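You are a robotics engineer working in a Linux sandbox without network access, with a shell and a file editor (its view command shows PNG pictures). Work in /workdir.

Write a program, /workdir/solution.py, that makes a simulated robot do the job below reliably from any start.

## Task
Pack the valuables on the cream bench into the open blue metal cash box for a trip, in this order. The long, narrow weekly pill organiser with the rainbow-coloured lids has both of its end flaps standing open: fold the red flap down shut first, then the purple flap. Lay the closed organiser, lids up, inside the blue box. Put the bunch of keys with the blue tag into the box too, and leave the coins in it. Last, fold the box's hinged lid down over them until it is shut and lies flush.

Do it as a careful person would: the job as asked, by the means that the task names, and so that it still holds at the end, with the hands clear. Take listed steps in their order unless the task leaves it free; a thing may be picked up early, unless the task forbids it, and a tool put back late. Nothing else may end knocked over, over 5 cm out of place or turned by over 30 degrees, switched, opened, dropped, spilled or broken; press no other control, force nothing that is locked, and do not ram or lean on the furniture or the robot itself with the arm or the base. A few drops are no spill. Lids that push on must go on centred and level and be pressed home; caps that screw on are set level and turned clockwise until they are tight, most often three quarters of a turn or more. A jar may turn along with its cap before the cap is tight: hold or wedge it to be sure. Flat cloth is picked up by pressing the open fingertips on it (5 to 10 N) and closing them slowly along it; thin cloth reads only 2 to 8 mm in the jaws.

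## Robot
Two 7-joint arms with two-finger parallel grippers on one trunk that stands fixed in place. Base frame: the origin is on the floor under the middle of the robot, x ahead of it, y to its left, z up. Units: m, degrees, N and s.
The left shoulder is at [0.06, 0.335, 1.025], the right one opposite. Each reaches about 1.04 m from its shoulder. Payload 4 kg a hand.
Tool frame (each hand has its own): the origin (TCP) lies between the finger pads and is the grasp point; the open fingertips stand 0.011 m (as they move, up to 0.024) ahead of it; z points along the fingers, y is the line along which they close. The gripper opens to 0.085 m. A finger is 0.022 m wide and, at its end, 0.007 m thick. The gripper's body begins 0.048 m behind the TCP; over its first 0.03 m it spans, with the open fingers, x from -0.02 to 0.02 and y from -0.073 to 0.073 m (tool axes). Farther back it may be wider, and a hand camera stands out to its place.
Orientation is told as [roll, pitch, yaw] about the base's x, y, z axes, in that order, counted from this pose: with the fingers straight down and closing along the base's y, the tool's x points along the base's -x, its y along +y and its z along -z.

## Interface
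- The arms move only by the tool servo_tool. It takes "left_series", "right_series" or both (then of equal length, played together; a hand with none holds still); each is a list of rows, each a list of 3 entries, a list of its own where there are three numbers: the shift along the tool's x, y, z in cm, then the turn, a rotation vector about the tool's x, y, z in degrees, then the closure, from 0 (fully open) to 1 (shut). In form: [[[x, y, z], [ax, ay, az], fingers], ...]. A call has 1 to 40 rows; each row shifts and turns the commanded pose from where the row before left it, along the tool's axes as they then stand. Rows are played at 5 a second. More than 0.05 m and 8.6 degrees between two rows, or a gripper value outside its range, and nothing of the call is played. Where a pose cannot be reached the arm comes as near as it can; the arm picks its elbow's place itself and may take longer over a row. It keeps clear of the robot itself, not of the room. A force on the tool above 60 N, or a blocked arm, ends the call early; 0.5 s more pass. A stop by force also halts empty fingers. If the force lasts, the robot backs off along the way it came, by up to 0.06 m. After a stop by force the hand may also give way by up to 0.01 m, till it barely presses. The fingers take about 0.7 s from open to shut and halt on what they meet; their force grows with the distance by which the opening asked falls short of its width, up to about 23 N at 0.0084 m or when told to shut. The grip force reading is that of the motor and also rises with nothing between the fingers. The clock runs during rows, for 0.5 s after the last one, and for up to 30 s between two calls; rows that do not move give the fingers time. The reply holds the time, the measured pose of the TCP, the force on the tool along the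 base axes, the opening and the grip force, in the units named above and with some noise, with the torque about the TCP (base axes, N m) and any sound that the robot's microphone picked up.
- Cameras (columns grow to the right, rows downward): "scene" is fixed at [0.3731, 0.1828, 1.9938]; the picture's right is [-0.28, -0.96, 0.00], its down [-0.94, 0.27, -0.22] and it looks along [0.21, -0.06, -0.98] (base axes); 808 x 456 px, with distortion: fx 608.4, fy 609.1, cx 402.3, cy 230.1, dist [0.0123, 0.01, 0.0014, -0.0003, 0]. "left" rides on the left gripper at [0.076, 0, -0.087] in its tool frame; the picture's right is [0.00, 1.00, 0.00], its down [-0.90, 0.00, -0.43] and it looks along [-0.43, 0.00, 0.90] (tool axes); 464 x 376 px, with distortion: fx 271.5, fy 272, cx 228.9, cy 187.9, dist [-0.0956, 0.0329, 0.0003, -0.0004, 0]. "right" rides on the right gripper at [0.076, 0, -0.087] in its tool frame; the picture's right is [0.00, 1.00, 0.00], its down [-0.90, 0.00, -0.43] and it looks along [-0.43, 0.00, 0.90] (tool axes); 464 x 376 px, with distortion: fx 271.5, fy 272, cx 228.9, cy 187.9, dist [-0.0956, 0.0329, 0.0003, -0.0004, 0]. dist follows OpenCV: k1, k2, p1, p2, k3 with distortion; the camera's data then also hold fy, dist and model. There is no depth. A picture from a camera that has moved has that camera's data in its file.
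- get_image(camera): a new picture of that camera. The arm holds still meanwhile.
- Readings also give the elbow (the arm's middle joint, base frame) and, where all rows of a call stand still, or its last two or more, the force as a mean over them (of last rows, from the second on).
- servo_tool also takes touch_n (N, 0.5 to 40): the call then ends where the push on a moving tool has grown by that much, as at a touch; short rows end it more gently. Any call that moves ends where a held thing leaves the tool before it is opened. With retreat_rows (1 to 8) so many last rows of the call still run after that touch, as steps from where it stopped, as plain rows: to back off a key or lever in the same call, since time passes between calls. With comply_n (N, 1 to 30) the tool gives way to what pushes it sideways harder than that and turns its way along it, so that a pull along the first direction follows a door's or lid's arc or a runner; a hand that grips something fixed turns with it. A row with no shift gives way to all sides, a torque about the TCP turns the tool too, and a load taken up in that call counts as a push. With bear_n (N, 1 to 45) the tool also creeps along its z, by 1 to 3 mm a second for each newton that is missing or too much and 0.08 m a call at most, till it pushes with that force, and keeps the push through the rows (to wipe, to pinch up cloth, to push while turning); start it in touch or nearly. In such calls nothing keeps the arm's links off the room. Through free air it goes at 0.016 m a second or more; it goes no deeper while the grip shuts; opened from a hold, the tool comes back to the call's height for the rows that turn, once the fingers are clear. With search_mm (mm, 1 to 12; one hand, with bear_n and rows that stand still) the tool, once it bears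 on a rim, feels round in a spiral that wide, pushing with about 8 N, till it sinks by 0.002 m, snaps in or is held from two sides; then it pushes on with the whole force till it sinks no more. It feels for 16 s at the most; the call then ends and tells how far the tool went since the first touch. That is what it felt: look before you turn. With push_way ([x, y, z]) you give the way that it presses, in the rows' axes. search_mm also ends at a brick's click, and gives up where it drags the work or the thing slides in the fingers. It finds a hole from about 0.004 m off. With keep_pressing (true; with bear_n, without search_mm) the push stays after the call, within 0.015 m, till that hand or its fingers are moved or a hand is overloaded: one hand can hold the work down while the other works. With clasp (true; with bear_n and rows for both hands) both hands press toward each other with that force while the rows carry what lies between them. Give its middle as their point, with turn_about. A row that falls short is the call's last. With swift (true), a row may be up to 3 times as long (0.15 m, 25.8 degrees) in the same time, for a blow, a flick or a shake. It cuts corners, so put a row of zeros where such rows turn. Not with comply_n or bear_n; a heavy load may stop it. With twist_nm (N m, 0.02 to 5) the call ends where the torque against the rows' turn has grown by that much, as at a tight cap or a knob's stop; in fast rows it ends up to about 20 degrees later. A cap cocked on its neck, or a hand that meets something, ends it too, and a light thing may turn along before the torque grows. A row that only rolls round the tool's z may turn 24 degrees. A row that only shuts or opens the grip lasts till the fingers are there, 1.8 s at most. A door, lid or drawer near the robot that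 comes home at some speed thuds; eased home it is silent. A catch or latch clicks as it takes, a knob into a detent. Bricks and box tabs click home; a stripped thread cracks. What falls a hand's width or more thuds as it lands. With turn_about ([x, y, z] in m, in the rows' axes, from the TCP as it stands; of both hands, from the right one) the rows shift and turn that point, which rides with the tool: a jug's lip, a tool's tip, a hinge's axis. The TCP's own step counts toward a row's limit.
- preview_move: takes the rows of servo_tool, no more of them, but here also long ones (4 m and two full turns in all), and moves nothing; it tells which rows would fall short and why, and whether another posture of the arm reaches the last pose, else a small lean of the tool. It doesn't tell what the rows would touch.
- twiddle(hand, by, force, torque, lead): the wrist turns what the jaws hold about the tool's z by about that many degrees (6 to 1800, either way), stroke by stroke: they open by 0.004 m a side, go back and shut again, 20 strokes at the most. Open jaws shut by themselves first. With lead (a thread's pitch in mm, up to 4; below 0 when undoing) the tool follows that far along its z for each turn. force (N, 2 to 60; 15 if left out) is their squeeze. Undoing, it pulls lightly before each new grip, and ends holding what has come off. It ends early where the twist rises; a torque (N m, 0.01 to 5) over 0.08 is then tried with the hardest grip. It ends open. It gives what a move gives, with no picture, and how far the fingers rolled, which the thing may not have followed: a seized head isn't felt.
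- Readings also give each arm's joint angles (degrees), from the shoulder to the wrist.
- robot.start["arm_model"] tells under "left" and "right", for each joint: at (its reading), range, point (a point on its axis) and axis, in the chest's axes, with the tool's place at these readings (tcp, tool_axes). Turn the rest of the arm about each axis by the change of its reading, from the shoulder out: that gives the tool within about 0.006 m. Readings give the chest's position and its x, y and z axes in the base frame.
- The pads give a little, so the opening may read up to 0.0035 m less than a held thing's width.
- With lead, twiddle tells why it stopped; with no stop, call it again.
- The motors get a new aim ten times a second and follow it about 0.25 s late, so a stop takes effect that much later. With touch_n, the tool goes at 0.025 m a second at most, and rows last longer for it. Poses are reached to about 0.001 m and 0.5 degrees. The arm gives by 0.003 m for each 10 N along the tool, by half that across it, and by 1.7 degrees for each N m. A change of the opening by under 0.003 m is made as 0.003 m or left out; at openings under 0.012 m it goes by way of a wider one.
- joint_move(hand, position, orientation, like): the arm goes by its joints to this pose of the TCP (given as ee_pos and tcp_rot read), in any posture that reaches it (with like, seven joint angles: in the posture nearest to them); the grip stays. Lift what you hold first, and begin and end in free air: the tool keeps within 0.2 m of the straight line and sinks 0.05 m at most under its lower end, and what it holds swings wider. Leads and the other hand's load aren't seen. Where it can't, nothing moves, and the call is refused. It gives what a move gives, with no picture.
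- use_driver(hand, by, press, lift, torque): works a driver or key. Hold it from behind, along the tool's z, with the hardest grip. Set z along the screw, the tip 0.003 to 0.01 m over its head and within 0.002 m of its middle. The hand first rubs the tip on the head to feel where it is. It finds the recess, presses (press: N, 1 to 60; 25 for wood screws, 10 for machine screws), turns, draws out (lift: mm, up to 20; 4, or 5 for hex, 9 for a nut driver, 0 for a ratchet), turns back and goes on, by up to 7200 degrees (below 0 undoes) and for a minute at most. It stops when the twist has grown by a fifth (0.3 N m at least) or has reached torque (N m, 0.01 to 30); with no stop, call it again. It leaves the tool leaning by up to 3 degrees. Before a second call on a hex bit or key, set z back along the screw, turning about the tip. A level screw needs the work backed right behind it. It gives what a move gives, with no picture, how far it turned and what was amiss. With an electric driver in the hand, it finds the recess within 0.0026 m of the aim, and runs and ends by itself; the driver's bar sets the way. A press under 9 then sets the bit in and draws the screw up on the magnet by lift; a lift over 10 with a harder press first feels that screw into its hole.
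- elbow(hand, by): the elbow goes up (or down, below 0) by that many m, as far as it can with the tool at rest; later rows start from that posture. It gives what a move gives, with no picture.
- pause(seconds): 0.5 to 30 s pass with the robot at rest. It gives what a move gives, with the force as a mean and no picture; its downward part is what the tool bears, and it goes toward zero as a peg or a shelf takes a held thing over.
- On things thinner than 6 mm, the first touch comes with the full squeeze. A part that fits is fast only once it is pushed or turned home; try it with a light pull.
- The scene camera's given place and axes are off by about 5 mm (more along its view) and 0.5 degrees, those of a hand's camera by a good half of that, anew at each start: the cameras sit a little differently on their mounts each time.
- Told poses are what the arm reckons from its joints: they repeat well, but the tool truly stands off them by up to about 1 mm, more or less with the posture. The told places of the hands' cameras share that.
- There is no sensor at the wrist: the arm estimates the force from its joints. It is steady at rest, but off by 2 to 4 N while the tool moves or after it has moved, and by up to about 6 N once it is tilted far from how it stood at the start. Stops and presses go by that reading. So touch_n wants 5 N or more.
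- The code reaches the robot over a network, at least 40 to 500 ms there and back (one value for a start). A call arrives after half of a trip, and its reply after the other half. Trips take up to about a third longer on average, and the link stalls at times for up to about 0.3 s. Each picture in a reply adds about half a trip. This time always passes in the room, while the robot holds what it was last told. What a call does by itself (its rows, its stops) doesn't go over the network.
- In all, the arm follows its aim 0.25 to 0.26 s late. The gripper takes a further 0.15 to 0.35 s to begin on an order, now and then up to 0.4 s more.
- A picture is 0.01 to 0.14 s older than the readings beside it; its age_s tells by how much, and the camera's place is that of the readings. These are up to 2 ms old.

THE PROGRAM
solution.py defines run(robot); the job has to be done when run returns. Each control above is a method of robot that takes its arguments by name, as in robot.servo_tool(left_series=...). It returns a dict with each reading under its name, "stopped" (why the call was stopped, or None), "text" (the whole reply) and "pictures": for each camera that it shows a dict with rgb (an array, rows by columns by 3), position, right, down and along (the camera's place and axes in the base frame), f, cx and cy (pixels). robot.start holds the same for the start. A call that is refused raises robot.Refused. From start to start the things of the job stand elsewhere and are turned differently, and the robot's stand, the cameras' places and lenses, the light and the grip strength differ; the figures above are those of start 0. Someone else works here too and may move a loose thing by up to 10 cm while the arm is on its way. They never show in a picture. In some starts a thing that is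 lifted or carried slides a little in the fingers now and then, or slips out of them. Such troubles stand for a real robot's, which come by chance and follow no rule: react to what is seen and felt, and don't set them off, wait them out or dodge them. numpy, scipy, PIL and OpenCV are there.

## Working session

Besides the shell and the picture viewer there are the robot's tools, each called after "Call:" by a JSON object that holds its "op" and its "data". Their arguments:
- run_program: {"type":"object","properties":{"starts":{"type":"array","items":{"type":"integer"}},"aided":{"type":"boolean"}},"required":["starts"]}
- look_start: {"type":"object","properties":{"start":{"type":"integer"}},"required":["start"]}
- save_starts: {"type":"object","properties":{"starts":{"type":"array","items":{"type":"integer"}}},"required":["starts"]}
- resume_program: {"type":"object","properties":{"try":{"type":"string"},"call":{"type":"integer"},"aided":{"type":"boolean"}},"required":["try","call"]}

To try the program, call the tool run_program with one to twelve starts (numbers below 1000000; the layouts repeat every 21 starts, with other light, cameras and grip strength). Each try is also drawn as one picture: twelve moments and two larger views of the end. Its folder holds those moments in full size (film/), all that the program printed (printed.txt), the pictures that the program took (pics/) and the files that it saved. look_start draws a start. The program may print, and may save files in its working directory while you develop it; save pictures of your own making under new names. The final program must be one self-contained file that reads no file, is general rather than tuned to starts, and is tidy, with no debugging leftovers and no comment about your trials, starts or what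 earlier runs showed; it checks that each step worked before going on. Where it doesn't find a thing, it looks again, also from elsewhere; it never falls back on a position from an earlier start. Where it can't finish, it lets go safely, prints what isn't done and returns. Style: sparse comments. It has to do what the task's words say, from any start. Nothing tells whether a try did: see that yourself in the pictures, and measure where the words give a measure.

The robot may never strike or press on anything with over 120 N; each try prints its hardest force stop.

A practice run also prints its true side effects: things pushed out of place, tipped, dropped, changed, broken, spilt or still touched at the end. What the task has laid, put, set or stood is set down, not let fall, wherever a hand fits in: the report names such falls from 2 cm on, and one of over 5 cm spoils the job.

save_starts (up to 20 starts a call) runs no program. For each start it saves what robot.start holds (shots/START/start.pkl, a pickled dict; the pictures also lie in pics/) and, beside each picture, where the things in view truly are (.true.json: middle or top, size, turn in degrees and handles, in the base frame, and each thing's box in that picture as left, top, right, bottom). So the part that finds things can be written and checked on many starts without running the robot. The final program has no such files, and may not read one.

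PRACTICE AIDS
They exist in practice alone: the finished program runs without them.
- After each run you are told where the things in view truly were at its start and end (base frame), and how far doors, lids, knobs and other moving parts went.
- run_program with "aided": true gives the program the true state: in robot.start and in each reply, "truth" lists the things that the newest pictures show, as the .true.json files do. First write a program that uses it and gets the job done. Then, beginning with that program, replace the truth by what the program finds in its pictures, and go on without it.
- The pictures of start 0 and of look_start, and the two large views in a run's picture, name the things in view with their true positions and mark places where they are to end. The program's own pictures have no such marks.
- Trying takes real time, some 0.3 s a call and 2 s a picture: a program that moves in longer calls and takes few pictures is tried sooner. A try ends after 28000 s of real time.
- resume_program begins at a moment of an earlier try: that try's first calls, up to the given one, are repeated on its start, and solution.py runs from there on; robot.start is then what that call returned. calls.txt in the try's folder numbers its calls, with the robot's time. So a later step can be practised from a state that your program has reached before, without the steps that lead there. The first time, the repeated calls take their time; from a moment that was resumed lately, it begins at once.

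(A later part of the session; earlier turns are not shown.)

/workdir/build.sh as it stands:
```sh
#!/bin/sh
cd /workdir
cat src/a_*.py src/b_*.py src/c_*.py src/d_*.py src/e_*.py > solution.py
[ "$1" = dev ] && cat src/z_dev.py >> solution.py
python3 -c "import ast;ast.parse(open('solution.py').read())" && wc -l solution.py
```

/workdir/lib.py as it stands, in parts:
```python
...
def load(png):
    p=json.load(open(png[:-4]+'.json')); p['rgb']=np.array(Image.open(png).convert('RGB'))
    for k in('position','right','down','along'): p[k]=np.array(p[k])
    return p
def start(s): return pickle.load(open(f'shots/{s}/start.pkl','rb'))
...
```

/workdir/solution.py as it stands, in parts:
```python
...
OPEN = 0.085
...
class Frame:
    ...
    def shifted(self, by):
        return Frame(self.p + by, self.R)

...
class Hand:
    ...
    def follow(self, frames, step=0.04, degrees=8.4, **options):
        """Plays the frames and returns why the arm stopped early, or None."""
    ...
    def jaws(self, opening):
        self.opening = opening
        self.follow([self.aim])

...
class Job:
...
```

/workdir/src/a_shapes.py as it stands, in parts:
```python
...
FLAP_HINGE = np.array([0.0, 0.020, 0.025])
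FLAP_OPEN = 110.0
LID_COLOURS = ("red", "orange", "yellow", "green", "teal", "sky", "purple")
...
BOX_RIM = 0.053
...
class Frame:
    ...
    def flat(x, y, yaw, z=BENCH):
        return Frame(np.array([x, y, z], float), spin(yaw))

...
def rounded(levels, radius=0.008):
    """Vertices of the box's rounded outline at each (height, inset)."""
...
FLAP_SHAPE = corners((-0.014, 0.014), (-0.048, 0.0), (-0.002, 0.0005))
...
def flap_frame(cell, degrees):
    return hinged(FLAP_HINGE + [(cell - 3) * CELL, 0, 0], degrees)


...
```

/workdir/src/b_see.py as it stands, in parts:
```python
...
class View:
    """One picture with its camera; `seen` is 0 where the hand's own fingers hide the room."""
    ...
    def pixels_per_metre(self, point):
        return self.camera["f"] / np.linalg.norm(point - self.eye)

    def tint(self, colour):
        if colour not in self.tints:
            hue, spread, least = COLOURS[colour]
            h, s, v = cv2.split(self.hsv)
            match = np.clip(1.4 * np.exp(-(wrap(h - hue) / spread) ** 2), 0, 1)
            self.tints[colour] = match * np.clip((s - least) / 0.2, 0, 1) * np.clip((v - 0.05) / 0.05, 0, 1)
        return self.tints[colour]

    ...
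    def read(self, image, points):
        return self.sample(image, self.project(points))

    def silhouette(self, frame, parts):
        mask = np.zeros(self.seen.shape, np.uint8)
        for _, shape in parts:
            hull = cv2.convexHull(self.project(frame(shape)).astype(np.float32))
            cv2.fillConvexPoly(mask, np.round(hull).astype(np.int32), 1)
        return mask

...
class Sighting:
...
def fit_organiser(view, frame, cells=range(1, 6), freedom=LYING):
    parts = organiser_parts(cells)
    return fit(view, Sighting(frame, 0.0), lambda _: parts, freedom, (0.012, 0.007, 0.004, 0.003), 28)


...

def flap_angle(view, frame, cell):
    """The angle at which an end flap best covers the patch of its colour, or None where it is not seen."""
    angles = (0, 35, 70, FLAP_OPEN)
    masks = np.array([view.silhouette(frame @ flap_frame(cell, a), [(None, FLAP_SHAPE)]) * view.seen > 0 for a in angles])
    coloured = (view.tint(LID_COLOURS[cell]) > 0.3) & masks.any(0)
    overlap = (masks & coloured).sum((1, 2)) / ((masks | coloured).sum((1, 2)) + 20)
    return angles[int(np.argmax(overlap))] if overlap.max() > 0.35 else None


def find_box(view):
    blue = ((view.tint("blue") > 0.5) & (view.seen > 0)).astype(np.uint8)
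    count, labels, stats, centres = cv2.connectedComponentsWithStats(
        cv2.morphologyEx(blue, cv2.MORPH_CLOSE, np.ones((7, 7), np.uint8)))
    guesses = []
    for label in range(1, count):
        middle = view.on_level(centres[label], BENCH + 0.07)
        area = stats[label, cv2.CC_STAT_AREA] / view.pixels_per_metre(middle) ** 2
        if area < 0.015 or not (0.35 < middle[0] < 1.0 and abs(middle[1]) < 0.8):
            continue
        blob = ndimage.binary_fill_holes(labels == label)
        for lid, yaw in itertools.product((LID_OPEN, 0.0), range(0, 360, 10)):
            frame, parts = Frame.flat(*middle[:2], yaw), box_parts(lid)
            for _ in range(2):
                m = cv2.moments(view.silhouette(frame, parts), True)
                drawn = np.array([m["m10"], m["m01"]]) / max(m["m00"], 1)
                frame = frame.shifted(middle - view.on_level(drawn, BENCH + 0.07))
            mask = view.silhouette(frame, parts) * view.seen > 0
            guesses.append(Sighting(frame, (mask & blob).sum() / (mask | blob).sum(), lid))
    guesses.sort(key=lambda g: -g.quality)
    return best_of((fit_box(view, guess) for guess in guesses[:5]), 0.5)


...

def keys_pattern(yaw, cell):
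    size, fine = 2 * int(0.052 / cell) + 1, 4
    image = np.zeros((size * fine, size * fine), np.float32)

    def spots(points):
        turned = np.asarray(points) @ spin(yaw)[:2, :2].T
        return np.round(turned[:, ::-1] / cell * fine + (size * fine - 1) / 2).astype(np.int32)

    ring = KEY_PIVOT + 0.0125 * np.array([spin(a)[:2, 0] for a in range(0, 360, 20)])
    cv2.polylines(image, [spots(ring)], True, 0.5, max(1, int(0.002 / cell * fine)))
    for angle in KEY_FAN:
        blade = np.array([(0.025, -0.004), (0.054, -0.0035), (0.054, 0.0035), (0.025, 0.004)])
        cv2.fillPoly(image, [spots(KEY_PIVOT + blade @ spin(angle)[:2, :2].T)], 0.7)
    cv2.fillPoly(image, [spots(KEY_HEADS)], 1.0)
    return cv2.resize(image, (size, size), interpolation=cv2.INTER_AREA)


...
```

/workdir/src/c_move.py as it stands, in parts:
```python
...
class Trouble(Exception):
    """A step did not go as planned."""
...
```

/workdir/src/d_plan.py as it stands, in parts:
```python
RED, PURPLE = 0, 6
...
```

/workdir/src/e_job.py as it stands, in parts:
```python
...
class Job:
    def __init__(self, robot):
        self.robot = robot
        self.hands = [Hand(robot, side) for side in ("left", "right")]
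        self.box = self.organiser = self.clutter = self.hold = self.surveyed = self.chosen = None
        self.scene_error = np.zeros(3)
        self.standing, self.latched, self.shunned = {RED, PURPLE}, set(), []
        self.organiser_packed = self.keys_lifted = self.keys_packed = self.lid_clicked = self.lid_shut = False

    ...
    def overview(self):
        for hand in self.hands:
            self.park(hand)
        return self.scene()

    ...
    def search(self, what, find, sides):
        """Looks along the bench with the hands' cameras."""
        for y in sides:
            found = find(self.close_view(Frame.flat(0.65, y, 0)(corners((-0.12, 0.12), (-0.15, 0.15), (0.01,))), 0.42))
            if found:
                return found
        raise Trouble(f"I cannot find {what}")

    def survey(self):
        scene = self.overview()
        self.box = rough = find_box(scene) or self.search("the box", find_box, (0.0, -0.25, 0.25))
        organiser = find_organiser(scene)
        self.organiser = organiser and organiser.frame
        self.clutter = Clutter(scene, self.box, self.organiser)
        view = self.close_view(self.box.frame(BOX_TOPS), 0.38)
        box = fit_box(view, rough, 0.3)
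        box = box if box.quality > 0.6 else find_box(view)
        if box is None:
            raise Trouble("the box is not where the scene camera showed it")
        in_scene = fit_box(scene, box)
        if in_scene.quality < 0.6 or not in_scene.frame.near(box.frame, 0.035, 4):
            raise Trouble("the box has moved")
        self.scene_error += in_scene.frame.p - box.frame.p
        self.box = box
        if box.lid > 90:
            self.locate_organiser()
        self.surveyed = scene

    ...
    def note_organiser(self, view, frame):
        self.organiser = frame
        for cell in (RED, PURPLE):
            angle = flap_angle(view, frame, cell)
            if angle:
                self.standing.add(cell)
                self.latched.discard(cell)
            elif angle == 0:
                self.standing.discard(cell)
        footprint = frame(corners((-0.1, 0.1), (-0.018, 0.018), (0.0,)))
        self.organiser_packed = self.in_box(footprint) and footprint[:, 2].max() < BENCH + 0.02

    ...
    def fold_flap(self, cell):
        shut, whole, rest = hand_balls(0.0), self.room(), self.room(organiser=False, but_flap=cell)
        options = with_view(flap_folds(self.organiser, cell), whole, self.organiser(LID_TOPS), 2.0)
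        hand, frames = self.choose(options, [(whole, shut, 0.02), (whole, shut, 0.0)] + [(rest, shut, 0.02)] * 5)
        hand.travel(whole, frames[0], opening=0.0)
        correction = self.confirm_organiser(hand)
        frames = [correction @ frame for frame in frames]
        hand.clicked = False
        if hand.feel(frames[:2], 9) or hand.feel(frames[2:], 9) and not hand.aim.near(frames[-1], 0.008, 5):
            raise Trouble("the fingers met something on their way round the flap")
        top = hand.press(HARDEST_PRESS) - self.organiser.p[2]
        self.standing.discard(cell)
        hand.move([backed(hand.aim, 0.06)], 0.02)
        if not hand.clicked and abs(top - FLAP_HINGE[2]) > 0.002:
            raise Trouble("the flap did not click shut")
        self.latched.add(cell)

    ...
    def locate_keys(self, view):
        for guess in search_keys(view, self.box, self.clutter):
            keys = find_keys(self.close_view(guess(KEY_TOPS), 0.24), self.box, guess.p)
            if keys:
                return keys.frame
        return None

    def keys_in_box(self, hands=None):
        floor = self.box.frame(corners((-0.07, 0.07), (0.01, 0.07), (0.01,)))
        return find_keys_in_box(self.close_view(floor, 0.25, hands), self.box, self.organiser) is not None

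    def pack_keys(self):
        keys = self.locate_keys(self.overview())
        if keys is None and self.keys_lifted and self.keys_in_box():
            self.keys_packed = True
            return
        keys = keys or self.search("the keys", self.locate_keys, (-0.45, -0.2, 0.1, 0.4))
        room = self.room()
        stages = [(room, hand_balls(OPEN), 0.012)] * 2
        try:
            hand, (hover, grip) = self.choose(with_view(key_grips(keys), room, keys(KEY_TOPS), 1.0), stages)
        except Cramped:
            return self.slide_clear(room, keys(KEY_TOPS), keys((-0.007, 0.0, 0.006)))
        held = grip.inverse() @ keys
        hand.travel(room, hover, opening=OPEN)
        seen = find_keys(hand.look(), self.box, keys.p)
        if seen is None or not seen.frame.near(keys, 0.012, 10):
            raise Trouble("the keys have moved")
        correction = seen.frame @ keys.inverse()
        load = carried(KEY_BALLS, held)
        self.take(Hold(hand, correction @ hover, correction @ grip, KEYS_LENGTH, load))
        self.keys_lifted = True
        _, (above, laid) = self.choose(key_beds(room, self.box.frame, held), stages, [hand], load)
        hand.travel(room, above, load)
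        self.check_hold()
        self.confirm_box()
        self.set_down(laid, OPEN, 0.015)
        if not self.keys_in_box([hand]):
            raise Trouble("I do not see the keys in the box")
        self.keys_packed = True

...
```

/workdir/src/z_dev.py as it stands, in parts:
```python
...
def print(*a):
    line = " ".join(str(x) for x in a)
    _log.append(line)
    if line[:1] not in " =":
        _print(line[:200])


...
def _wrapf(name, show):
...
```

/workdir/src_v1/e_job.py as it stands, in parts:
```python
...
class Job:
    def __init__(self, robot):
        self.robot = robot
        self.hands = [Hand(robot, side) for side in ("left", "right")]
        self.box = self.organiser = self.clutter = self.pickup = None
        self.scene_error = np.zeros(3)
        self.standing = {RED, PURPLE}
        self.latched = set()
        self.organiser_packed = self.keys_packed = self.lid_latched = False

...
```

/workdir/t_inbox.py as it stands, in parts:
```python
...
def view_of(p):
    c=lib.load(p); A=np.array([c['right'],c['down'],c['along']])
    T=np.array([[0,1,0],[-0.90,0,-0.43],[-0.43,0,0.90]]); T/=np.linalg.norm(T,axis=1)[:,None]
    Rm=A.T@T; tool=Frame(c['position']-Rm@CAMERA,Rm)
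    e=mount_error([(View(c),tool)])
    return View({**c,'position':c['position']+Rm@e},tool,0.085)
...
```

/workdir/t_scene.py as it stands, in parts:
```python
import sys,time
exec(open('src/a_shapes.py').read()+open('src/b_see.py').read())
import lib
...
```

```bash
cd /workdir && cat t_inbox.py; cat t_inbox_list.py; cat src/z_dev.py; cat lib.py | head -60; cat hook_force.py; cat sm.sh
```

```text
exec(open('t_plan.py').read())
import json,re
def view_of(p):
    c=lib.load(p); A=np.array([c['right'],c['down'],c['along']])
    T=np.array([[0,1,0],[-0.90,0,-0.43],[-0.43,0,0.90]]); T/=np.linalg.norm(T,axis=1)[:,None]
    Rm=A.T@T; tool=Frame(c['position']-Rm@CAMERA,Rm)
    e=mount_error([(View(c),tool)])
    return View({**c,'position':c['position']+Rm@e},tool,0.085)
def cases():
    out=[]
    for d in sorted(glob.glob('runs/0[12][0-9]_start*')):
        if d[5:8]<'016': continue
        try: lines=open(d+'/log.txt').read().split('\n')
        except: continue
        n=0; pics=sorted(p for p in glob.glob(d+'/pics/*.png') if not p.split('/')[-1].startswith('000'))
        for i,l in enumerate(lines):
            if 'get_image' not in l: continue
            n+=1
            if 'scene' in l or n>len(pics): continue
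            m=re.search(r'O\[([^\]]*)\] (\S+) .*K\[([^\]]*)\] (\S+) .*B\[([^\]]*)\] (\S+)',l)
            if not m: continue
            O,K,B=[np.array(eval(m.group(k))) for k in(1,3,5)]
            box=Sighting(Frame.flat(*B[:2],float(m.group(6))),1,105.)
            if abs(O[2]-0.827)<0.004 and np.linalg.norm(O[:2]-B[:2])<0.05 and 'cas105' in l:
                out.append((pics[n-1],box,Frame.flat(*O[:2],float(m.group(2)),0.815),K,float(m.group(4)),any('find_keys_in_box' in x for x in lines[i+1:i+3])))
    return out
if __name__=='__main__':
  ims=[]
  for p,box,org,K,kyaw,asked in cases():
    v=view_of(p); c=v.project(box.frame((0,0.04,0)))
    if not(0<c[0]<464 and 0<c[1]<376) or np.linalg.norm(v.eye-box.frame.p)>0.33: continue
    r=find_keys_in_box(v,box,org)
    print(p[5:],'asked' if asked else '     ','truth in' if np.linalg.norm(K[:2]-box.frame.p[:2])<0.12 else 'truth out',r and 'q%.2f err %s %.0f'%(r.quality,np.round((r.frame.p-K)[:2]*1000),wrap(r.frame.yaw-kyaw)))
    ims.append(cv2.resize(DBG,(300,300)))
  lib.save('v/inbox2.png',lib.grid(ims,6))
import glob,re,lib,numpy as np,cv2,json
L=[]
for d in sorted(glob.glob('runs/020_start*')):
    try: lines=open(d+'/log.txt').read().split('\n')
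    except: continue
    n=0; pics=sorted(p for p in glob.glob(d+'/pics/*.png') if not p.split('/')[-1].startswith('000'))
    for l in lines:
        if 'get_image' in l: n+=1
        if 'find_keys_in_box' in l: L.append(pics[n-1]); print(d,len(pics),n,pics[n-1])
json.dump(L,open('v/inbox.json','w'))
ims=[]
for p in L:
    im=lib.load(p)['rgb']; im=cv2.resize(im,(464,376)); cv2.putText(im,p[5:15],(5,20),0,0.6,(255,255,0),2); ims.append(im)
lib.save('v/inbox.png',lib.grid(ims,4))


# ---------------- development logging ----------------
import time as _time
_T = {}
_run = run
_print = print
_log = []


def print(*a):
    line = " ".join(str(x) for x in a)
    _log.append(line)
    if line[:1] not in " =":
        _print(line[:200])


class _Proxy:
    def __init__(self, robot):
        self._r = robot
        self.start, self.Refused = robot.start, robot.Refused
        self.n = 0
        self._truth(robot.start)

    def _truth(self, rep):
        for t in rep.get("truth", []) or []:
            if isinstance(t, dict):
                _T[t["name"]] = {**_T.get(t["name"], {}), **t, "call": self.n}

    def __getattr__(self, name):
        f = getattr(self._r, name)

        def call(**kw):
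            rep = f(**kw)
            self.n += 1
            self._truth(rep)
            if name == "servo_tool":
                side = "left" if "left_series" in kw else "right"
                j = rep[side + "_joint angles"]
                print(f"  [{self.n}] t{rep['time']:.0f} {side[0]} n{len(kw[side + '_series'])} tn{kw.get('touch_n', '-')}",
                      np.round(rep[side + "_ee_pos"], 3).tolist(), "F", rep[side + "_contact_force"], "w", rep[side + "_gripper_width"],
                      "j", np.round(j).astype(int).tolist(), (rep["stopped"] or "").replace("the force on the tool changed by as much as was asked", "TOUCH").split("; the comm")[0][:150], rep.get("heard", "") or "")
            elif name == "preview_move":
                if "fall short" in rep["text"]:
                    print(f"  [{self.n}] PREVIEW", rep["text"])
            elif name == "joint_move":
                print(f"  [{self.n}] joint_move", rep[kw["hand"] + "_joint angles"], rep["stopped"])
            else:
                print(f"  [{self.n}] {name} {kw.get('camera')}", _state())
            return rep
        return call


def _state():
    out = ""
    for n, k in (("weekly pill box", "O"), ("bunch of keys", "K"), ("cash box", "B")):
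        if n in _T:
            t = _T[n]
            out += f" {k}{t.get('centre', t.get('top'))} {t['yaw']} t{t.get('tilt')}"
    out += " " + " ".join(f"{n[:3]}{t['now']}" for n, t in _T.items() if "lid" in n and "now" in t and abs(t["now"]) > 0.05)
    return out


def _err(frame, name, off=(0, 0)):
    if frame is None:
        return "None"
    s = f"{np.round(frame.p, 3).tolist()} yaw {frame.yaw:.1f} tilt {frame.tilt:.1f}"
    if name in _T:
        t = _T[name]
        d = frame.p[:2] - np.array(t.get("centre", t.get("top"))[:2]) - spin(t["yaw"])[:2, :2] @ off
        s += f" ERR {np.round(d * 1000, 1).tolist()} {wrap(frame.yaw - t['yaw']):.1f}"
    return s


def _wrapf(name, show):
    f = globals()[name]

    def g(*a, **k):
        t0 = _time.process_time()
        r = f(*a, **k)
        print(f"    {name}: {show(r)} ({_time.process_time() - t0:.1f}s)")
        return r
    globals()[name] = g


def _wrapm(cls, name, show=None):
    f = getattr(cls, name)

    def g(self, *a, **k):
        if show is None:
            print("==", name, *a)
        t0 = _time.process_time()
        r = f(self, *a, **k)
        if show:
            print(f"    {name}: {show(self, r)} ({_time.process_time() - t0:.1f}s)")
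        return r
    setattr(cls, name, g)


def _sight(name, off=(0, 0)):
    return lambda r: "None" if r is None else f"q{r.quality:.2f} lid {r.lid:.1f} " + _err(r.frame, name, off)


def _chosen(self, r):
    hand, frames = r
    d, b, w = hand.posture(*unpacked(frames))
    y, l = yaw_and_lean(frames[-1].R)
    return f"{hand.side} {np.round(frames[-1].p, 3).tolist()} yaw {y:.0f} lean {np.round(l).tolist()} d{d.max():.3f} bend {b.min():.0f}-{b.max():.0f} wind {w[0]:.0f}/{w[-1]:.0f}"


def run(robot):
    _wrapf("fit_organiser", _sight("weekly pill box"))
    _wrapf("find_box", _sight("cash box"))
    _wrapf("find_keys", _sight("bunch of keys"))
    _wrapf("find_keys_in_box", _sight("bunch of keys"))
    _wrapf("flap_angle", str)
    _wrapf("mount_error", lambda r: f"{np.round(r * 1000, 1)}")
    _wrapf("search_keys", lambda r: [_err(f, "bunch of keys") for f in r])
    _wrapm(Job, "choose", _chosen)
    _wrapm(Job, "survey", lambda s, r: "box " + _sight("cash box")(s.box) + f" scene_error {np.round(s.scene_error * 1000, 1)}")
    for n in ("fold_flap", "pack_organiser", "pack_keys", "shut_lid", "let_go"):
        _wrapm(Job, n)
    global ATTEMPTS
    ATTEMPTS = 24
    _wrapm(Job, "slide_clear", lambda s, r: "done")
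    _wrapf("box_has_moved", str)
    _wrapm(Hand, "press", lambda s, r: f"top {r - BENCH:.4f} clicked {s.clicked}")
    try:
        _run(_Proxy(robot))
    finally:
        open("log.txt", "w").write("\n".join(_log) + "\n")
import numpy as np, cv2, json, pickle, glob, os
from PIL import Image
def project(p,P):
    P=np.asarray(P,float)
    d=P-np.asarray(p['position'])
    z=d@np.asarray(p['along']); x=d@np.asarray(p['right'])/z; y=d@np.asarray(p['down'])/z
    k1,k2,p1,p2,k3=p.get('dist',[0]*5)
    r=x*x+y*y; s=1+r*(k1+r*(k2+r*k3))
    u=x*s+2*p1*x*y+p2*(r+2*x*x); v=y*s+p1*(r+2*y*y)+2*p2*x*y
    return np.stack([p['cx']+p['f']*u,p['cy']+p.get('fy',p['f'])*v],-1)
def top(p,z,x0,x1,y0,y1,res):
    xs=np.arange(x1,x0,-res); ys=np.arange(y1,y0,-res)
    X,Y=np.meshgrid(xs,ys,indexing='ij')
    uv=project(p,np.stack([X,Y,np.full_like(X,z)],-1)).astype(np.float32)
    return cv2.remap(p['rgb'],uv[...,0],uv[...,1],cv2.INTER_CUBIC)
def load(png):
    p=json.load(open(png[:-4]+'.json')); p['rgb']=np.array(Image.open(png).convert('RGB'))
    for k in('position','right','down','along'): p[k]=np.array(p[k])
    return p
def start(s): return pickle.load(open(f'shots/{s}/start.pkl','rb'))
def truth(s):
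    T={}
    for x in json.load(open(f'shots/{s}/pics/000_scene.true.json'))['things']: T.setdefault(x['name'],x)
    return T
def save(n,im): Image.fromarray(im).save(n)
def grid(ims,c):
    ims=list(ims)
    while len(ims)%c: ims.append(np.zeros_like(ims[0]))
    return np.vstack([np.hstack(ims[i:i+c]) for i in range(0,len(ims),c)])
def local(p,c,yaw,z,hx,hy,res,ticks=0.01):
    xs=np.arange(-hx,hx,res); ys=np.arange(hy,-hy,-res)
    X,Y=np.meshgrid(xs,ys); a=np.radians(yaw)
    P=np.stack([c[0]+X*np.cos(a)-Y*np.sin(a),c[1]+X*np.sin(a)+Y*np.cos(a),np.full_like(X,z)],-1)
    uv=project(p,P).astype(np.float32)
    im=cv2.remap(p['rgb'],uv[...,0],uv[...,1],cv2.INTER_CUBIC)
    if ticks:
        for i in range(-int(hx/ticks),int(hx/ticks)+1):
            for j in range(-int(hy/ticks),int(hy/ticks)+1):
                cv2.circle(im,(int(round((i*ticks+hx)/res)),int(round((hy-j*ticks)/res))),3 if i==j==0 else 1,(255,0,255),-1)
    return im

_n = {"carry": 0, "keys": 0, "skip": False}
_cc, _oc, _kg = Job.choose_carry, organiser_carries, key_grips
def _choose_carry(self, room, stages):
    _n["carry"] += 1
    if _n["carry"] == 1:
        raise Cramped("forced")
    _n["skip"] = _n["carry"] == 2
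    return _cc(self, room, stages)
Job.choose_carry = _choose_carry
def organiser_carries(o, beds):
    if _n["skip"]:
        _n["skip"] = False
        return []
    return _oc(o, beds)
def key_grips(keys):
    _n["keys"] += 1
    return [] if _n["keys"] == 1 else _kg(keys)
#!/bin/sh
# sm.sh RUN : setbacks and last truth per start
for d in runs/$1_start*; do echo "$d: $(grep -c '^While' $d/log.txt) setbacks; $(grep find_keys_in_box $d/log.txt | tail -1 | cut -c5-32); $(grep get_image $d/log.txt | tail -1 | sed -E 's/.*scene  //')"; grep '^While' $d/log.txt | cut -c1-150; done
```

```bash
cd /workdir && cat t_plan.py | head -40; cat > t_flap.py <<'EOF'
exec(open('t_inbox.py').read().split("def cases")[0])
import sys, pickle
def fcases():
    out=[]
    for d in sorted(glob.glob('runs/0[12][0-9]_start*')):
        if d[5:8]<'016': continue
        try: lines=open(d+'/log.txt').read().split('\n')
        except: continue
        n=0; pics=sorted((p for p in glob.glob(d+'/pics/*.png') if not p.split('/')[-1].startswith('000')),key=lambda p:int(p.split('/')[-1].split('_')[0]))
        for i,l in enumerate(lines):
            if 'get_image' not in l: continue
            n+=1
            if 'scene' in l or n>len(pics): continue
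            nxt=[]
            for x in lines[i+1:]:
                if x.startswith('  ['): break
                nxt.append(x)
            if not any('flap_angle' in x for x in nxt): continue
            m=re.search(r'O\[([^\]]*)\] (\S+) t(\S+)',l)
            O=np.array(eval(m.group(1)))
            ang=[float(re.search(k+r'([\d.]+)',l).group(1)) if re.search(k+r'([\d.]+)',l) else 0. for k in('mon','sun')]
            out.append((pics[n-1],Frame.flat(*O[:2],float(m.group(2)),0.816 if O[2]>0.824 else 0.81),ang))
    return out
if __name__=='__main__':
    D=[]
    for p,org,ang in fcases():
        v=view_of(p); s=fit_organiser(v,org)
        D.append((p,v.camera,v.seen,s.frame.p,s.frame.R,s.quality,ang))
    pickle.dump(D,open('v/flaps.pkl','wb')); print(len(D))
EOF
python t_flap.py
```

```text
import sys,time,glob,pickle,os
exec(''.join(open(f).read() for f in sorted(glob.glob('src/[a-e]_*.py'))))
import lib
class R:
    Refused=KeyError
    def preview_move(s,**k): return {'text':'every row is in reach'}
def make(s):
    r=R(); r.start=lib.start(s); T=lib.truth(s)
    j=Job(r)
    for h in j.hands:
        h.aim=h.pose=Frame(REST*[1,h.outward,1],tool_axes(180+23*h.outward)); h.joints=[0,0,0,0,0,0,0]
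    O=T['weekly pill box'];B=T['cash box'];K=T['bunch of keys']
    j.box=Sighting(Frame.flat(*B['top'][:2],B['yaw']),1,105.)
    j.organiser=Frame.flat(*O['centre'][:2],O['yaw'])
    k=Frame.flat(*K['centre'][:2],K['yaw']); j.keys=k
    fn=f'v/clutter{s}.pkl'
    if not os.path.exists(fn):
        v=View(r.start['pictures']['scene']); pickle.dump(Clutter(v,find_box(v),find_organiser(v).frame),open(fn,'wb'))
    j.clutter=pickle.load(open(fn,'rb'))
    return j
68
```

```bash
cd /workdir && cat > t_flap2.py <<'EOF'
exec(open('t_inbox.py').read().split("def cases")[0])
D=pickle.load(open('v/flaps.pkl','rb'))
ims=[]
for p,cam,seen,P,Rm,q,ang in D:
    v=View(cam); v.seen=seen; frame=Frame(P,Rm)
    s=p[5:].replace('/pics','')+' q%.2f'%q
    for cell,a in zip((RED,PURPLE),ang):
        angles = (0, 35, 70, FLAP_OPEN)
        masks = np.array([v.silhouette(frame @ flap_frame(cell, a_), [(None, FLAP_SHAPE)]) * v.seen > 0 for a_ in angles])
        coloured = (v.tint(LID_COLOURS[cell]) > 0.3) & masks.any(0)
        overlap = (masks & coloured).sum((1, 2)) / ((masks | coloured).sum((1, 2)) + 20)
        s+=' | %3d -> %s %s'%(a,flap_angle(v,frame,cell),np.round(overlap,2))
    print(s)
EOF
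python t_flap2.py
```

```text
016_start0/013_left.png q1.00 | 110 -> 110.0 [0.03 0.04 0.07 0.89] | 110 -> 110.0 [0.03 0.04 0.06 0.87]
016_start0/065_left.png q0.97 |   0 -> 0 [0.82 0.58 0.18 0.02] |   0 -> 0 [0.89 0.43 0.12 0.03]
016_start0/092_right.png q0.99 |   0 -> 0 [0.82 0.52 0.23 0.02] |   0 -> 0 [0.88 0.58 0.27 0.04]
016_start0/116_right.png q0.99 |   0 -> 0 [0.83 0.52 0.22 0.02] |   0 -> 0 [0.89 0.58 0.27 0.03]
016_start1/013_left.png q1.00 | 110 -> 110.0 [0.02 0.02 0.04 0.81] | 110 -> 110.0 [0.01 0.01 0.02 0.75]
016_start1/060_left.png q0.96 |   0 -> 0 [0.84 0.65 0.26 0.03] |   0 -> 0 [0.85 0.41 0.13 0.04]
016_start2/013_left.png q1.00 | 110 -> 110.0 [0.06 0.05 0.08 0.8 ] | 110 -> 110.0 [0.01 0.01 0.02 0.6 ]
016_start2/062_left.png q0.94 |   0 -> 0 [0.84 0.51 0.22 0.02] |   0 -> None [0.34 0.16 0.   0.  ]
016_start2/087_left.png q0.98 |   0 -> 0 [0.84 0.52 0.22 0.02] |   0 -> None [0.35 0.15 0.01 0.  ]
016_start3/014_left.png q1.00 | 110 -> 110.0 [0.03 0.04 0.07 0.89] | 110 -> 110.0 [0.02 0.03 0.06 0.76]
016_start3/081_left.png q1.00 |   0 -> 0 [0.89 0.6  0.26 0.04] |   0 -> 0 [0.79 0.48 0.21 0.02]
016_start3/105_left.png q1.00 |   0 -> 0 [0.88 0.63 0.27 0.04] |   0 -> 0 [0.8  0.48 0.22 0.01]
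016_start3/127_right.png q0.98 |   0 -> 0 [0.82 0.47 0.23 0.03] |   0 -> 0 [0.75 0.64 0.34 0.03]
019_start3/014_left.png q1.00 | 110 -> 110.0 [0.03 0.03 0.07 0.87] | 110 -> 110.0 [0.03 0.03 0.06 0.73]
019_start3/073_left.png q0.98 |   0 -> 0 [0.86 0.49 0.19 0.03] |   0 -> 0 [0.84 0.58 0.24 0.03]
019_start3/100_right.png q0.99 |   0 -> 0 [0.81 0.5  0.22 0.02] |   0 -> 0 [0.86 0.53 0.25 0.04]
019_start4/015_left.png q1.00 | 110 -> 110.0 [0.02 0.03 0.04 0.85] | 110 -> 110.0 [0.03 0.03 0.05 0.74]
019_start4/066_left.png q0.98 |   0 -> 0 [0.83 0.49 0.22 0.02] |   0 -> 0 [0.88 0.58 0.28 0.04]
019_start4/093_left.png q1.00 |   0 -> 0 [0.85 0.63 0.31 0.03] |   0 -> 0 [0.88 0.51 0.21 0.04]
019_start6/014_left.png q1.00 | 110 -> 110.0 [0.04 0.05 0.08 0.84] | 110 -> 110.0 [0.01 0.01 0.01 0.6 ]
019_start6/065_left.png q0.97 |   0 -> 0 [0.87 0.52 0.21 0.03] |   0 -> 0 [0.86 0.54 0.24 0.03]
019_start7/013_left.png q1.00 | 110 -> 110.0 [0.04 0.04 0.06 0.82] | 110 -> 110.0 [0.02 0.02 0.03 0.67]
019_start7/060_left.png q0.99 |   0 -> 0 [0.83 0.42 0.14 0.02] |   0 -> 0 [0.86 0.6  0.27 0.03]
019_start8/014_left.png q1.00 | 110 -> 110.0 [0.03 0.04 0.06 0.87] | 110 -> 110.0 [0.03 0.04 0.05 0.76]
019_start8/067_left.png q0.99 |   0 -> 0 [0.85 0.68 0.34 0.03] |   0 -> 0 [0.86 0.52 0.25 0.05]
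020_start10/014_left.png q1.00 | 110 -> 110.0 [0.04 0.05 0.07 0.87] | 110 -> 110.0 [0.04 0.05 0.07 0.76]
020_start10/066_left.png q1.00 |   0 -> 0 [0.82 0.45 0.19 0.02] |   0 -> 0 [0.89 0.64 0.29 0.03]
020_start11/014_left.png q1.00 | 110 -> 110.0 [0.03 0.03 0.05 0.82] | 110 -> 110.0 [0.02 0.02 0.04 0.79]
020_start11/060_left.png q0.99 |   0 -> 0 [0.83 0.46 0.21 0.03] |   0 -> 0 [0.84 0.65 0.33 0.05]
020_start12/011_right.png q1.00 | 110 -> 110.0 [0.03 0.04 0.06 0.88] | 110 -> 110.0 [0.02 0.03 0.05 0.88]
020_start12/069_left.png q0.96 |   0 -> 0 [0.82 0.57 0.27 0.03] |   0 -> 0 [0.88 0.53 0.25 0.04]
020_start13/016_left.png q1.00 | 110 -> 110.0 [0.03 0.04 0.06 0.86] | 110 -> 110.0 [0.03 0.03 0.06 0.82]
020_start13/062_left.png q0.99 |   0 -> 0 [0.83 0.44 0.19 0.03] |   0 -> 0 [0.87 0.66 0.32 0.04]
020_start14/016_left.png q1.00 | 110 -> 110.0 [0.03 0.04 0.07 0.83] | 110 -> 110.0 [0.03 0.04 0.06 0.78]
020_start14/067_left.png q1.00 |   0 -> 0 [0.85 0.47 0.18 0.03] |   0 -> 0 [0.86 0.53 0.23 0.04]
020_start9/013_left.png q1.00 | 110 -> 110.0 [0.03 0.04 0.07 0.82] | 110 -> 110.0 [0.02 0.02 0.04 0.76]
020_start9/068_left.png q0.99 |   0 -> 0 [0.83 0.49 0.23 0.03] |   0 -> 0 [0.85 0.64 0.33 0.03]
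020_start9/094_right.png q1.00 |   0 -> 0 [0.85 0.5  0.23 0.04] |   0 -> 0 [0.85 0.57 0.27 0.04]
021_start15/015_left.png q1.00 | 110 -> 110.0 [0.03 0.04 0.06 0.84] | 110 -> 110.0 [0.03 0.03 0.05 0.75]
021_start15/066_left.png q1.00 |   0 -> 0 [0.82 0.48 0.22 0.03] |   0 -> 0 [0.84 0.67 0.34 0.03]
021_start16/012_left.png q1.00 | 110 -> 110.0 [0.03 0.04 0.05 0.85] | 110 -> 110.0 [0.02 0.02 0.03 0.77]
021_start16/062_left.png q1.00 |   0 -> 0 [0.49 0.36 0.34 0.03] |   0 -> 0 [0.88 0.5  0.21 0.04]
021_start17/013_left.png q1.00 | 110 -> 110.0 [0.04 0.04 0.08 0.86] | 110 -> 110.0 [0.04 0.04 0.06 0.83]
021_start17/060_left.png q0.99 |   0 -> 0 [0.85 0.73 0.35 0.03] |   0 -> 0 [0.82 0.52 0.22 0.04]
021_start18/015_left.png q1.00 | 110 -> 110.0 [0.04 0.04 0.07 0.86] | 110 -> 110.0 [0.03 0.03 0.06 0.81]
021_start18/032_left.png q1.00 | 110 -> 110.0 [0.04 0.04 0.07 0.84] | 110 -> 110.0 [0.03 0.04 0.06 0.82]
021_start18/085_left.png q0.99 |   0 -> 0 [0.85 0.51 0.23 0.04] |   0 -> 0 [0.84 0.55 0.27 0.05]
021_start19/013_left.png q1.00 | 110 -> 110.0 [0.05 0.04 0.07 0.78] | 110 -> 110.0 [0.01 0.01 0.01 0.69]
021_start19/064_left.png q0.96 |   0 -> 0 [0.85 0.58 0.26 0.03] |   0 -> 0 [0.85 0.5  0.23 0.04]
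021_start20/013_left.png q1.00 | 110 -> 110.0 [0.03 0.04 0.06 0.88] | 110 -> 110.0 [0.02 0.02 0.02 0.74]
021_start20/063_left.png q0.99 |   0 -> 0 [0.83 0.43 0.18 0.02] |   0 -> 0 [0.77 0.6  0.29 0.03]
024_start15/015_left.png q1.00 | 110 -> 110.0 [0.03 0.03 0.05 0.85] | 110 -> 110.0 [0.02 0.03 0.05 0.78]
024_start15/064_left.png q1.00 |   0 -> 0 [0.42 0.19 0.08 0.01] |   0 -> 0 [0.82 0.53 0.24 0.02]
024_start15/083_left.png q0.97 |   0 -> 0 [0.86 0.59 0.28 0.03] |   0 -> 0 [0.77 0.49 0.23 0.03]
024_start15/101_left.png q1.00 |   0 -> 0 [0.84 0.54 0.17 0.02] |   0 -> 0 [0.85 0.43 0.14 0.04]
024_start15/123_right.png q0.92 |   0 -> 70 [0.39 0.32 0.41 0.04] |   0 -> 0 [0.84 0.51 0.25 0.04]
024_start15/151_right.png q0.92 |   0 -> 70 [0.34 0.29 0.4  0.05] |   0 -> 0 [0.84 0.52 0.26 0.04]
024_start15/178_right.png q0.93 |   0 -> 70 [0.33 0.28 0.41 0.05] |   0 -> 0 [0.84 0.52 0.26 0.04]
024_start15/206_right.png q0.93 |   0 -> 70 [0.35 0.3  0.41 0.04] |   0 -> 0 [0.86 0.52 0.26 0.04]
024_start15/235_right.png q0.94 |   0 -> 70 [0.33 0.28 0.4  0.04] |   0 -> 0 [0.84 0.5  0.26 0.03]
024_start15/263_right.png q0.93 |   0 -> 70 [0.35 0.28 0.39 0.04] |   0 -> 0 [0.85 0.51 0.26 0.04]
024_start15/291_right.png q0.91 |   0 -> 70 [0.33 0.27 0.4  0.04] |   0 -> 0 [0.85 0.52 0.26 0.04]
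024_start15/318_right.png q0.94 |   0 -> 70 [0.32 0.27 0.39 0.04] |   0 -> 0 [0.86 0.52 0.26 0.04]
024_start29/015_left.png q1.00 | 110 -> 110.0 [0.05 0.06 0.1  0.81] | 110 -> 110.0 [0.04 0.05 0.07 0.73]
024_start29/064_left.png q1.00 |   0 -> 0 [0.87 0.54 0.26 0.03] |   0 -> 0 [0.79 0.59 0.3  0.03]
024_start29/083_left.png q0.99 |   0 -> 0 [0.84 0.49 0.21 0.03] |   0 -> 0 [0.46 0.24 0.   0.  ]
024_start29/101_left.png q0.99 |   0 -> 0 [0.83 0.64 0.33 0.04] |   0 -> 0 [0.84 0.52 0.25 0.04]
024_start29/124_left.png q1.00 |   0 -> 0 [0.82 0.54 0.26 0.04] |   0 -> 0 [0.86 0.57 0.27 0.05]
```

```bash
cd /workdir && python - <<'EOF'
import re
p='src/b_see.py'; s=open(p).read()
a=s.index('def flap_angle'); b=s.index('def find_box')
s=s[:a]+'''def flap_stands(view, frame, cell):
    """Whether the patch of an end flap's colour fits it raised far better than shut; None where it is not seen."""
    masks = np.array([view.silhouette(frame @ flap_frame(cell, degrees), [(None, FLAP_SHAPE)]) * view.seen > 0
                      for degrees in (0, 50, 80, FLAP_OPEN)])
    coloured = (view.tint(LID_COLOURS[cell]) > 0.3) & masks.any(0)
    shut, *raised = (masks & coloured).sum((1, 2)) / ((masks | coloured).sum((1, 2)) + 20)
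    if max(raised) > max(0.45, 2 * shut):
        return True
    return False if shut > 0.25 else None


'''+s[b:]
s=s.replace('''def keys_pattern(yaw, cell):''','''def new_in_box(view, earlier, box):
    """Whether something as large as the keys has come into the box since an earlier view from this camera."""
    change = np.abs(cv2.GaussianBlur(view.rgb - earlier.rgb, (0, 0), 1.0)).max(2)
    inside = view.silhouette(box.frame, [(None, rounded([(BOX_RIM, 0.005)]))]) > 0
    return np.sum(inside & (change > 0.15)) / view.pixels_per_metre(box.frame.p) ** 2 > 0.0006


def keys_pattern(yaw, cell):''')
open(p,'w').write(s)
p='src/e_job.py'; s=open(p).read()
s=s.replace('''            angle = flap_angle(view, frame, cell)
            if angle:
                self.standing.add(cell)
                self.latched.discard(cell)
            elif angle == 0:
                self.standing.discard(cell)
''','''            stands = flap_stands(view, frame, cell)
            if stands:
                self.standing.add(cell)
                self.latched.discard(cell)
            elif stands is not None:
                self.standing.discard(cell)
''')
s=s.replace('''        if not hand.clicked and abs(top - FLAP_HINGE[2]) > 0.002:
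            raise Trouble("the flap did not click shut")''','''        if not hand.clicked and not -0.007 < top - FLAP_HINGE[2] < 0.001:
            raise Trouble("the flap neither clicked nor lies flush")''')
open(p,'w').write(s)
p='src/z_dev.py'; s=open(p).read()
s=s.replace('_wrapf("flap_angle", str)','_wrapf("flap_stands", str)\n    _wrapf("new_in_box", str)')
open(p,'w').write(s)
EOF
cat > t_flap2.py <<'EOF'
exec(open('t_inbox.py').read().split("def cases")[0])
D=pickle.load(open('v/flaps.pkl','rb'))
from collections import Counter
C=Counter()
for p,cam,seen,P,Rm,q,ang in D:
    v=View(cam); v.seen=seen; frame=Frame(P,Rm)
    for cell,a in zip((RED,PURPLE),ang): C[(a,flap_stands(v,frame,cell))]+=1
print(C)
EOF
python t_flap2.py
cat > t_new.py <<'EOF'
exec(open('t_inbox.py').read().split("def cases")[0])
for d in sorted(glob.glob('runs/02[0-9]_start*')):
    try: lines=open(d+'/log.txt').read().split('\n')
    except: continue
    n=0; pics=sorted((p for p in glob.glob(d+'/pics/*.png') if not p.split('/')[-1].startswith('000')),key=lambda p:int(p.split('/')[-1].split('_')[0]))
    S=[]
    for i,l in enumerate(lines):
        if 'get_image' not in l: continue
        n+=1
        m=re.search(r'O\[([^\]]*)\] (\S+) .*K\[([^\]]*)\] (\S+) .*B\[([^\]]*)\] (\S+)',l)
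        if 'scene' in l and m and n<=len(pics):
            O,K,B=[np.array(eval(m.group(k))) for k in(1,3,5)]
            if abs(O[2]-0.827)<0.004 and 'cas105' in l: S.append((pics[n-1],Sighting(Frame.flat(*B[:2],float(m.group(6))),1,105.),K))
    out=[]
    for p,box,K in S[1:]:
        v=View(lib.load(p)); e=View(lib.load(S[0][0]))
        change = np.abs(cv2.GaussianBlur(v.rgb - e.rgb, (0, 0), 1.0)).max(2)
        inside = v.silhouette(box.frame, [(None, rounded([(BOX_RIM, 0.005)]))]) > 0
        out.append((p[-13:-10],round(np.sum(inside & (change > 0.15)) / v.pixels_per_metre(box.frame.p) ** 2*1e4,1),'in' if np.linalg.norm(K[:2]-box.frame.p[:2])<0.12 else 'out'))
    print(d,out)
EOF
python t_new.py
```

```text
Counter({(0.0, False): 88, (110.0, True): 48})
runs/020_start10 [('086', np.float64(231.6), 'in'), ('097', np.float64(234.2), 'in')]
runs/020_start11 [('080', np.float64(207.1), 'in'), ('091', np.float64(11.4), 'in')]
runs/020_start12 [('088', np.float64(237.6), 'in'), ('099', np.float64(229.7), 'in')]
runs/020_start13 [('084', np.float64(295.6), 'in'), ('095', np.float64(142.0), 'in')]
runs/020_start14 [('085', np.float64(181.9), 'in'), ('096', np.float64(68.0), 'in')]
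runs/020_start9 [('087', np.float64(0.0), 'out'), ('097', np.float64(0.0), 'out'), ('112', np.float64(138.7), 'in'), ('122', np.float64(69.4), 'in')]
runs/021_start15 [('086', np.float64(288.5), 'in'), ('099', np.float64(12.8), 'in')]
runs/021_start16 [('082', np.float64(258.2), 'in'), ('094', np.float64(9.9), 'in')]
runs/021_start17 [('079', np.float64(254.0), 'in'), ('090', np.float64(110.4), 'in')]
runs/021_start18 [('102', np.float64(195.7), 'in'), ('112', np.float64(179.0), 'in')]
runs/021_start19 [('084', np.float64(237.8), 'in'), ('095', np.float64(223.9), 'in')]
runs/021_start20 [('081', np.float64(254.8), 'in'), ('094', np.float64(26.2), 'in')]
runs/024_start15 [('116', np.float64(0.0), 'out'), ('145', np.float64(3.7), 'out'), ('172', np.float64(10.0), 'out'), ('200', np.float64(42.3), 'out'), ('229', np.float64(68.5), 'out'), ('257', np.float64(60.9), 'out'), ('285', np.float64(55.0), 'out'), ('312', np.float64(44.3), 'out')]
runs/024_start29 [('118', np.float64(0.0), 'out'), ('127', np.float64(0.0), 'out'), ('141', np.float64(234.2), 'in'), ('151', np.float64(169.3), 'in')]
```

```bash
cd /workdir && python - <<'EOF'
p='src/e_job.py'; s=open(p).read()
s=s.replace('''        keys = self.locate_keys(self.overview())
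        if keys is None and self.keys_lifted and self.keys_in_box():
''','''        scene = self.overview()
        keys = self.locate_keys(scene)
        if keys is None and self.before_keys and (self.keys_in_box() or new_in_box(scene, self.before_keys, self.box)):
''')
s=s.replace('''        self.keys_lifted = True
''','''        self.before_keys = scene
''')
s=s.replace("self.surveyed = self.chosen = None\n        self.scene_error","self.chosen = None\n        self.surveyed = self.before_keys = None\n        self.scene_error")
s=s.replace("self.organiser_packed = self.keys_lifted = self.keys_packed","self.organiser_packed = self.keys_packed")
open(p,'w').write(s)
EOF
sed -n 17,30p src/e_job.py; grep -n keys_lifted -r src t_mock.py; grep -h -i "thud" runs/02*/log.txt | cut -c1-200 | head; grep -A12 "== shut_lid" runs/021_start17/log.txt | cut -c1-200
```

```text
class Job:
    def __init__(self, robot):
        self.robot = robot
        self.hands = [Hand(robot, side) for side in ("left", "right")]
        self.box = self.organiser = self.clutter = self.hold = self.chosen = None
        self.surveyed = self.before_keys = None
        self.scene_error = np.zeros(3)
        self.standing, self.latched, self.shunned = {RED, PURPLE}, set(), []
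        self.organiser_packed = self.keys_packed = self.lid_clicked = self.lid_shut = False

    def room(self, organiser=True, but_flap=None, lid=None):
        if self.box is None:
            return Room([block(Frame.flat(0, 0, 0), (0.52, -1, 0), (1.2, 1, 0.23))], None)
== shut_lid
    choose: right [0.597, -0.031, 1.029] yaw 167 lean [-0.0, -0.0] d0.692 bend 83-96 wind 110/128 (0.9s)
  [68] t177 r n14 tn- [0.44, 0.004, 1.078] F [1.0, 0.5, -2.5] w 0.0 j [64, 30, 42, 66, -19, 90, -39]  
  [69] get_image scene  O[0.671, 0.025, 0.827] -103.0 t0 K[0.598, 0.0, 0.817] -103.0 t0 B[0.648, 0.028, 0.836] 77.0 t0 cas105.0
    box_has_moved: False (0.1s)
  [70] t181 r n10 tn9 [0.441, 0.004, 1.029] F [0.1, -0.5, 0.0] w 0.0 j [66, 32, 43, 74, -21, 82, -37]  
  [71] t188 r n32 tn25 [0.596, -0.03, 1.029] F [1.2, -0.3, -1.4] w 0.0 j [42, 47, 38, 42, -27, 96, -30]  click
    choose: right [0.699, -0.02, 0.933] yaw 167 lean [-8.0, -8.0] d0.685 bend 73-77 wind 132/133 (0.3s)
  [73] t191 r n5 tn- [0.684, -0.017, 0.966] F [-0.9, 1.6, -1.1] w 0.0 j [37, 52, 36, 45, -35, 78, -24]  
  [74] t194 r n9 tn12 [0.699, -0.021, 0.933] F [0.1, 0.8, -0.7] w 0.0 j [36, 55, 35, 45, -35, 76, -23]  
  [75] t195 r n1 tn- [0.699, -0.02, 0.929] F [-0.4, -0.5, 0.9] w 0.0 j [36, 55, 35, 46, -35, 75, -23]  
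  [76] t196 r n1 tn- [0.698, -0.02, 0.924] F [0.2, -0.9, 1.6] w 0.0 j [36, 55, 35, 46, -35, 74, -22]  
  [77] t197 r n1 tn- [0.699, -0.02, 0.921] F [0.8, -2.2, 0.5] w 0.0 j [36, 56, 35, 47, -35, 74, -22]  
```

```bash
cd /workdir
cat > hook_drop.py <<'EOF'

_d = {"o": 0, "k": 0}
_cb = Job.confirm_box
def _confirm_box(self):
    if self.hold is not None:
        hand = self.hold.hand
        kind = "o" if self.hold.width < 0.06 else "k"
        _d[kind] += 1
        if _d[kind] == 1:
            v = int(abs(self.robot.start["left_ee_pos"][0]) * 1e4) % 4
            local = [(0.0, -0.055, 0), (0.06, -0.01, 0), (-0.08, -0.03, 0), (0.03, -0.075, 0)][v] if kind == "o" else (0.0, -0.055, 0.005)
            print("FORCED DROP", kind, local)
            hand.follow([hand.aim.shifted(self.box.frame.R @ np.array(local))], 0.02)
            hand.jaws(OPEN)
            raise Trouble("forced drop")
    return _cb(self)
Job.confirm_box = _confirm_box
EOF
./build.sh dev && cat hook_drop.py >> solution.py && python -c "
import lib
for s in range(0,21): print(s,int(abs(lib.start(s)['left_ee_pos'][0])*1e4)%4,end='; ')"
```

```text
1557 solution.py
0 3; 1 1; 2 2; 3 2; 4 0; 5 3; 6 1; 7 3; 8 3; 9 1; 10 2; 11 3; 12 1; 13 1; 14 1; 15 3; 16 1; 17 3; 18 1; 19 1; 20 3; 
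```

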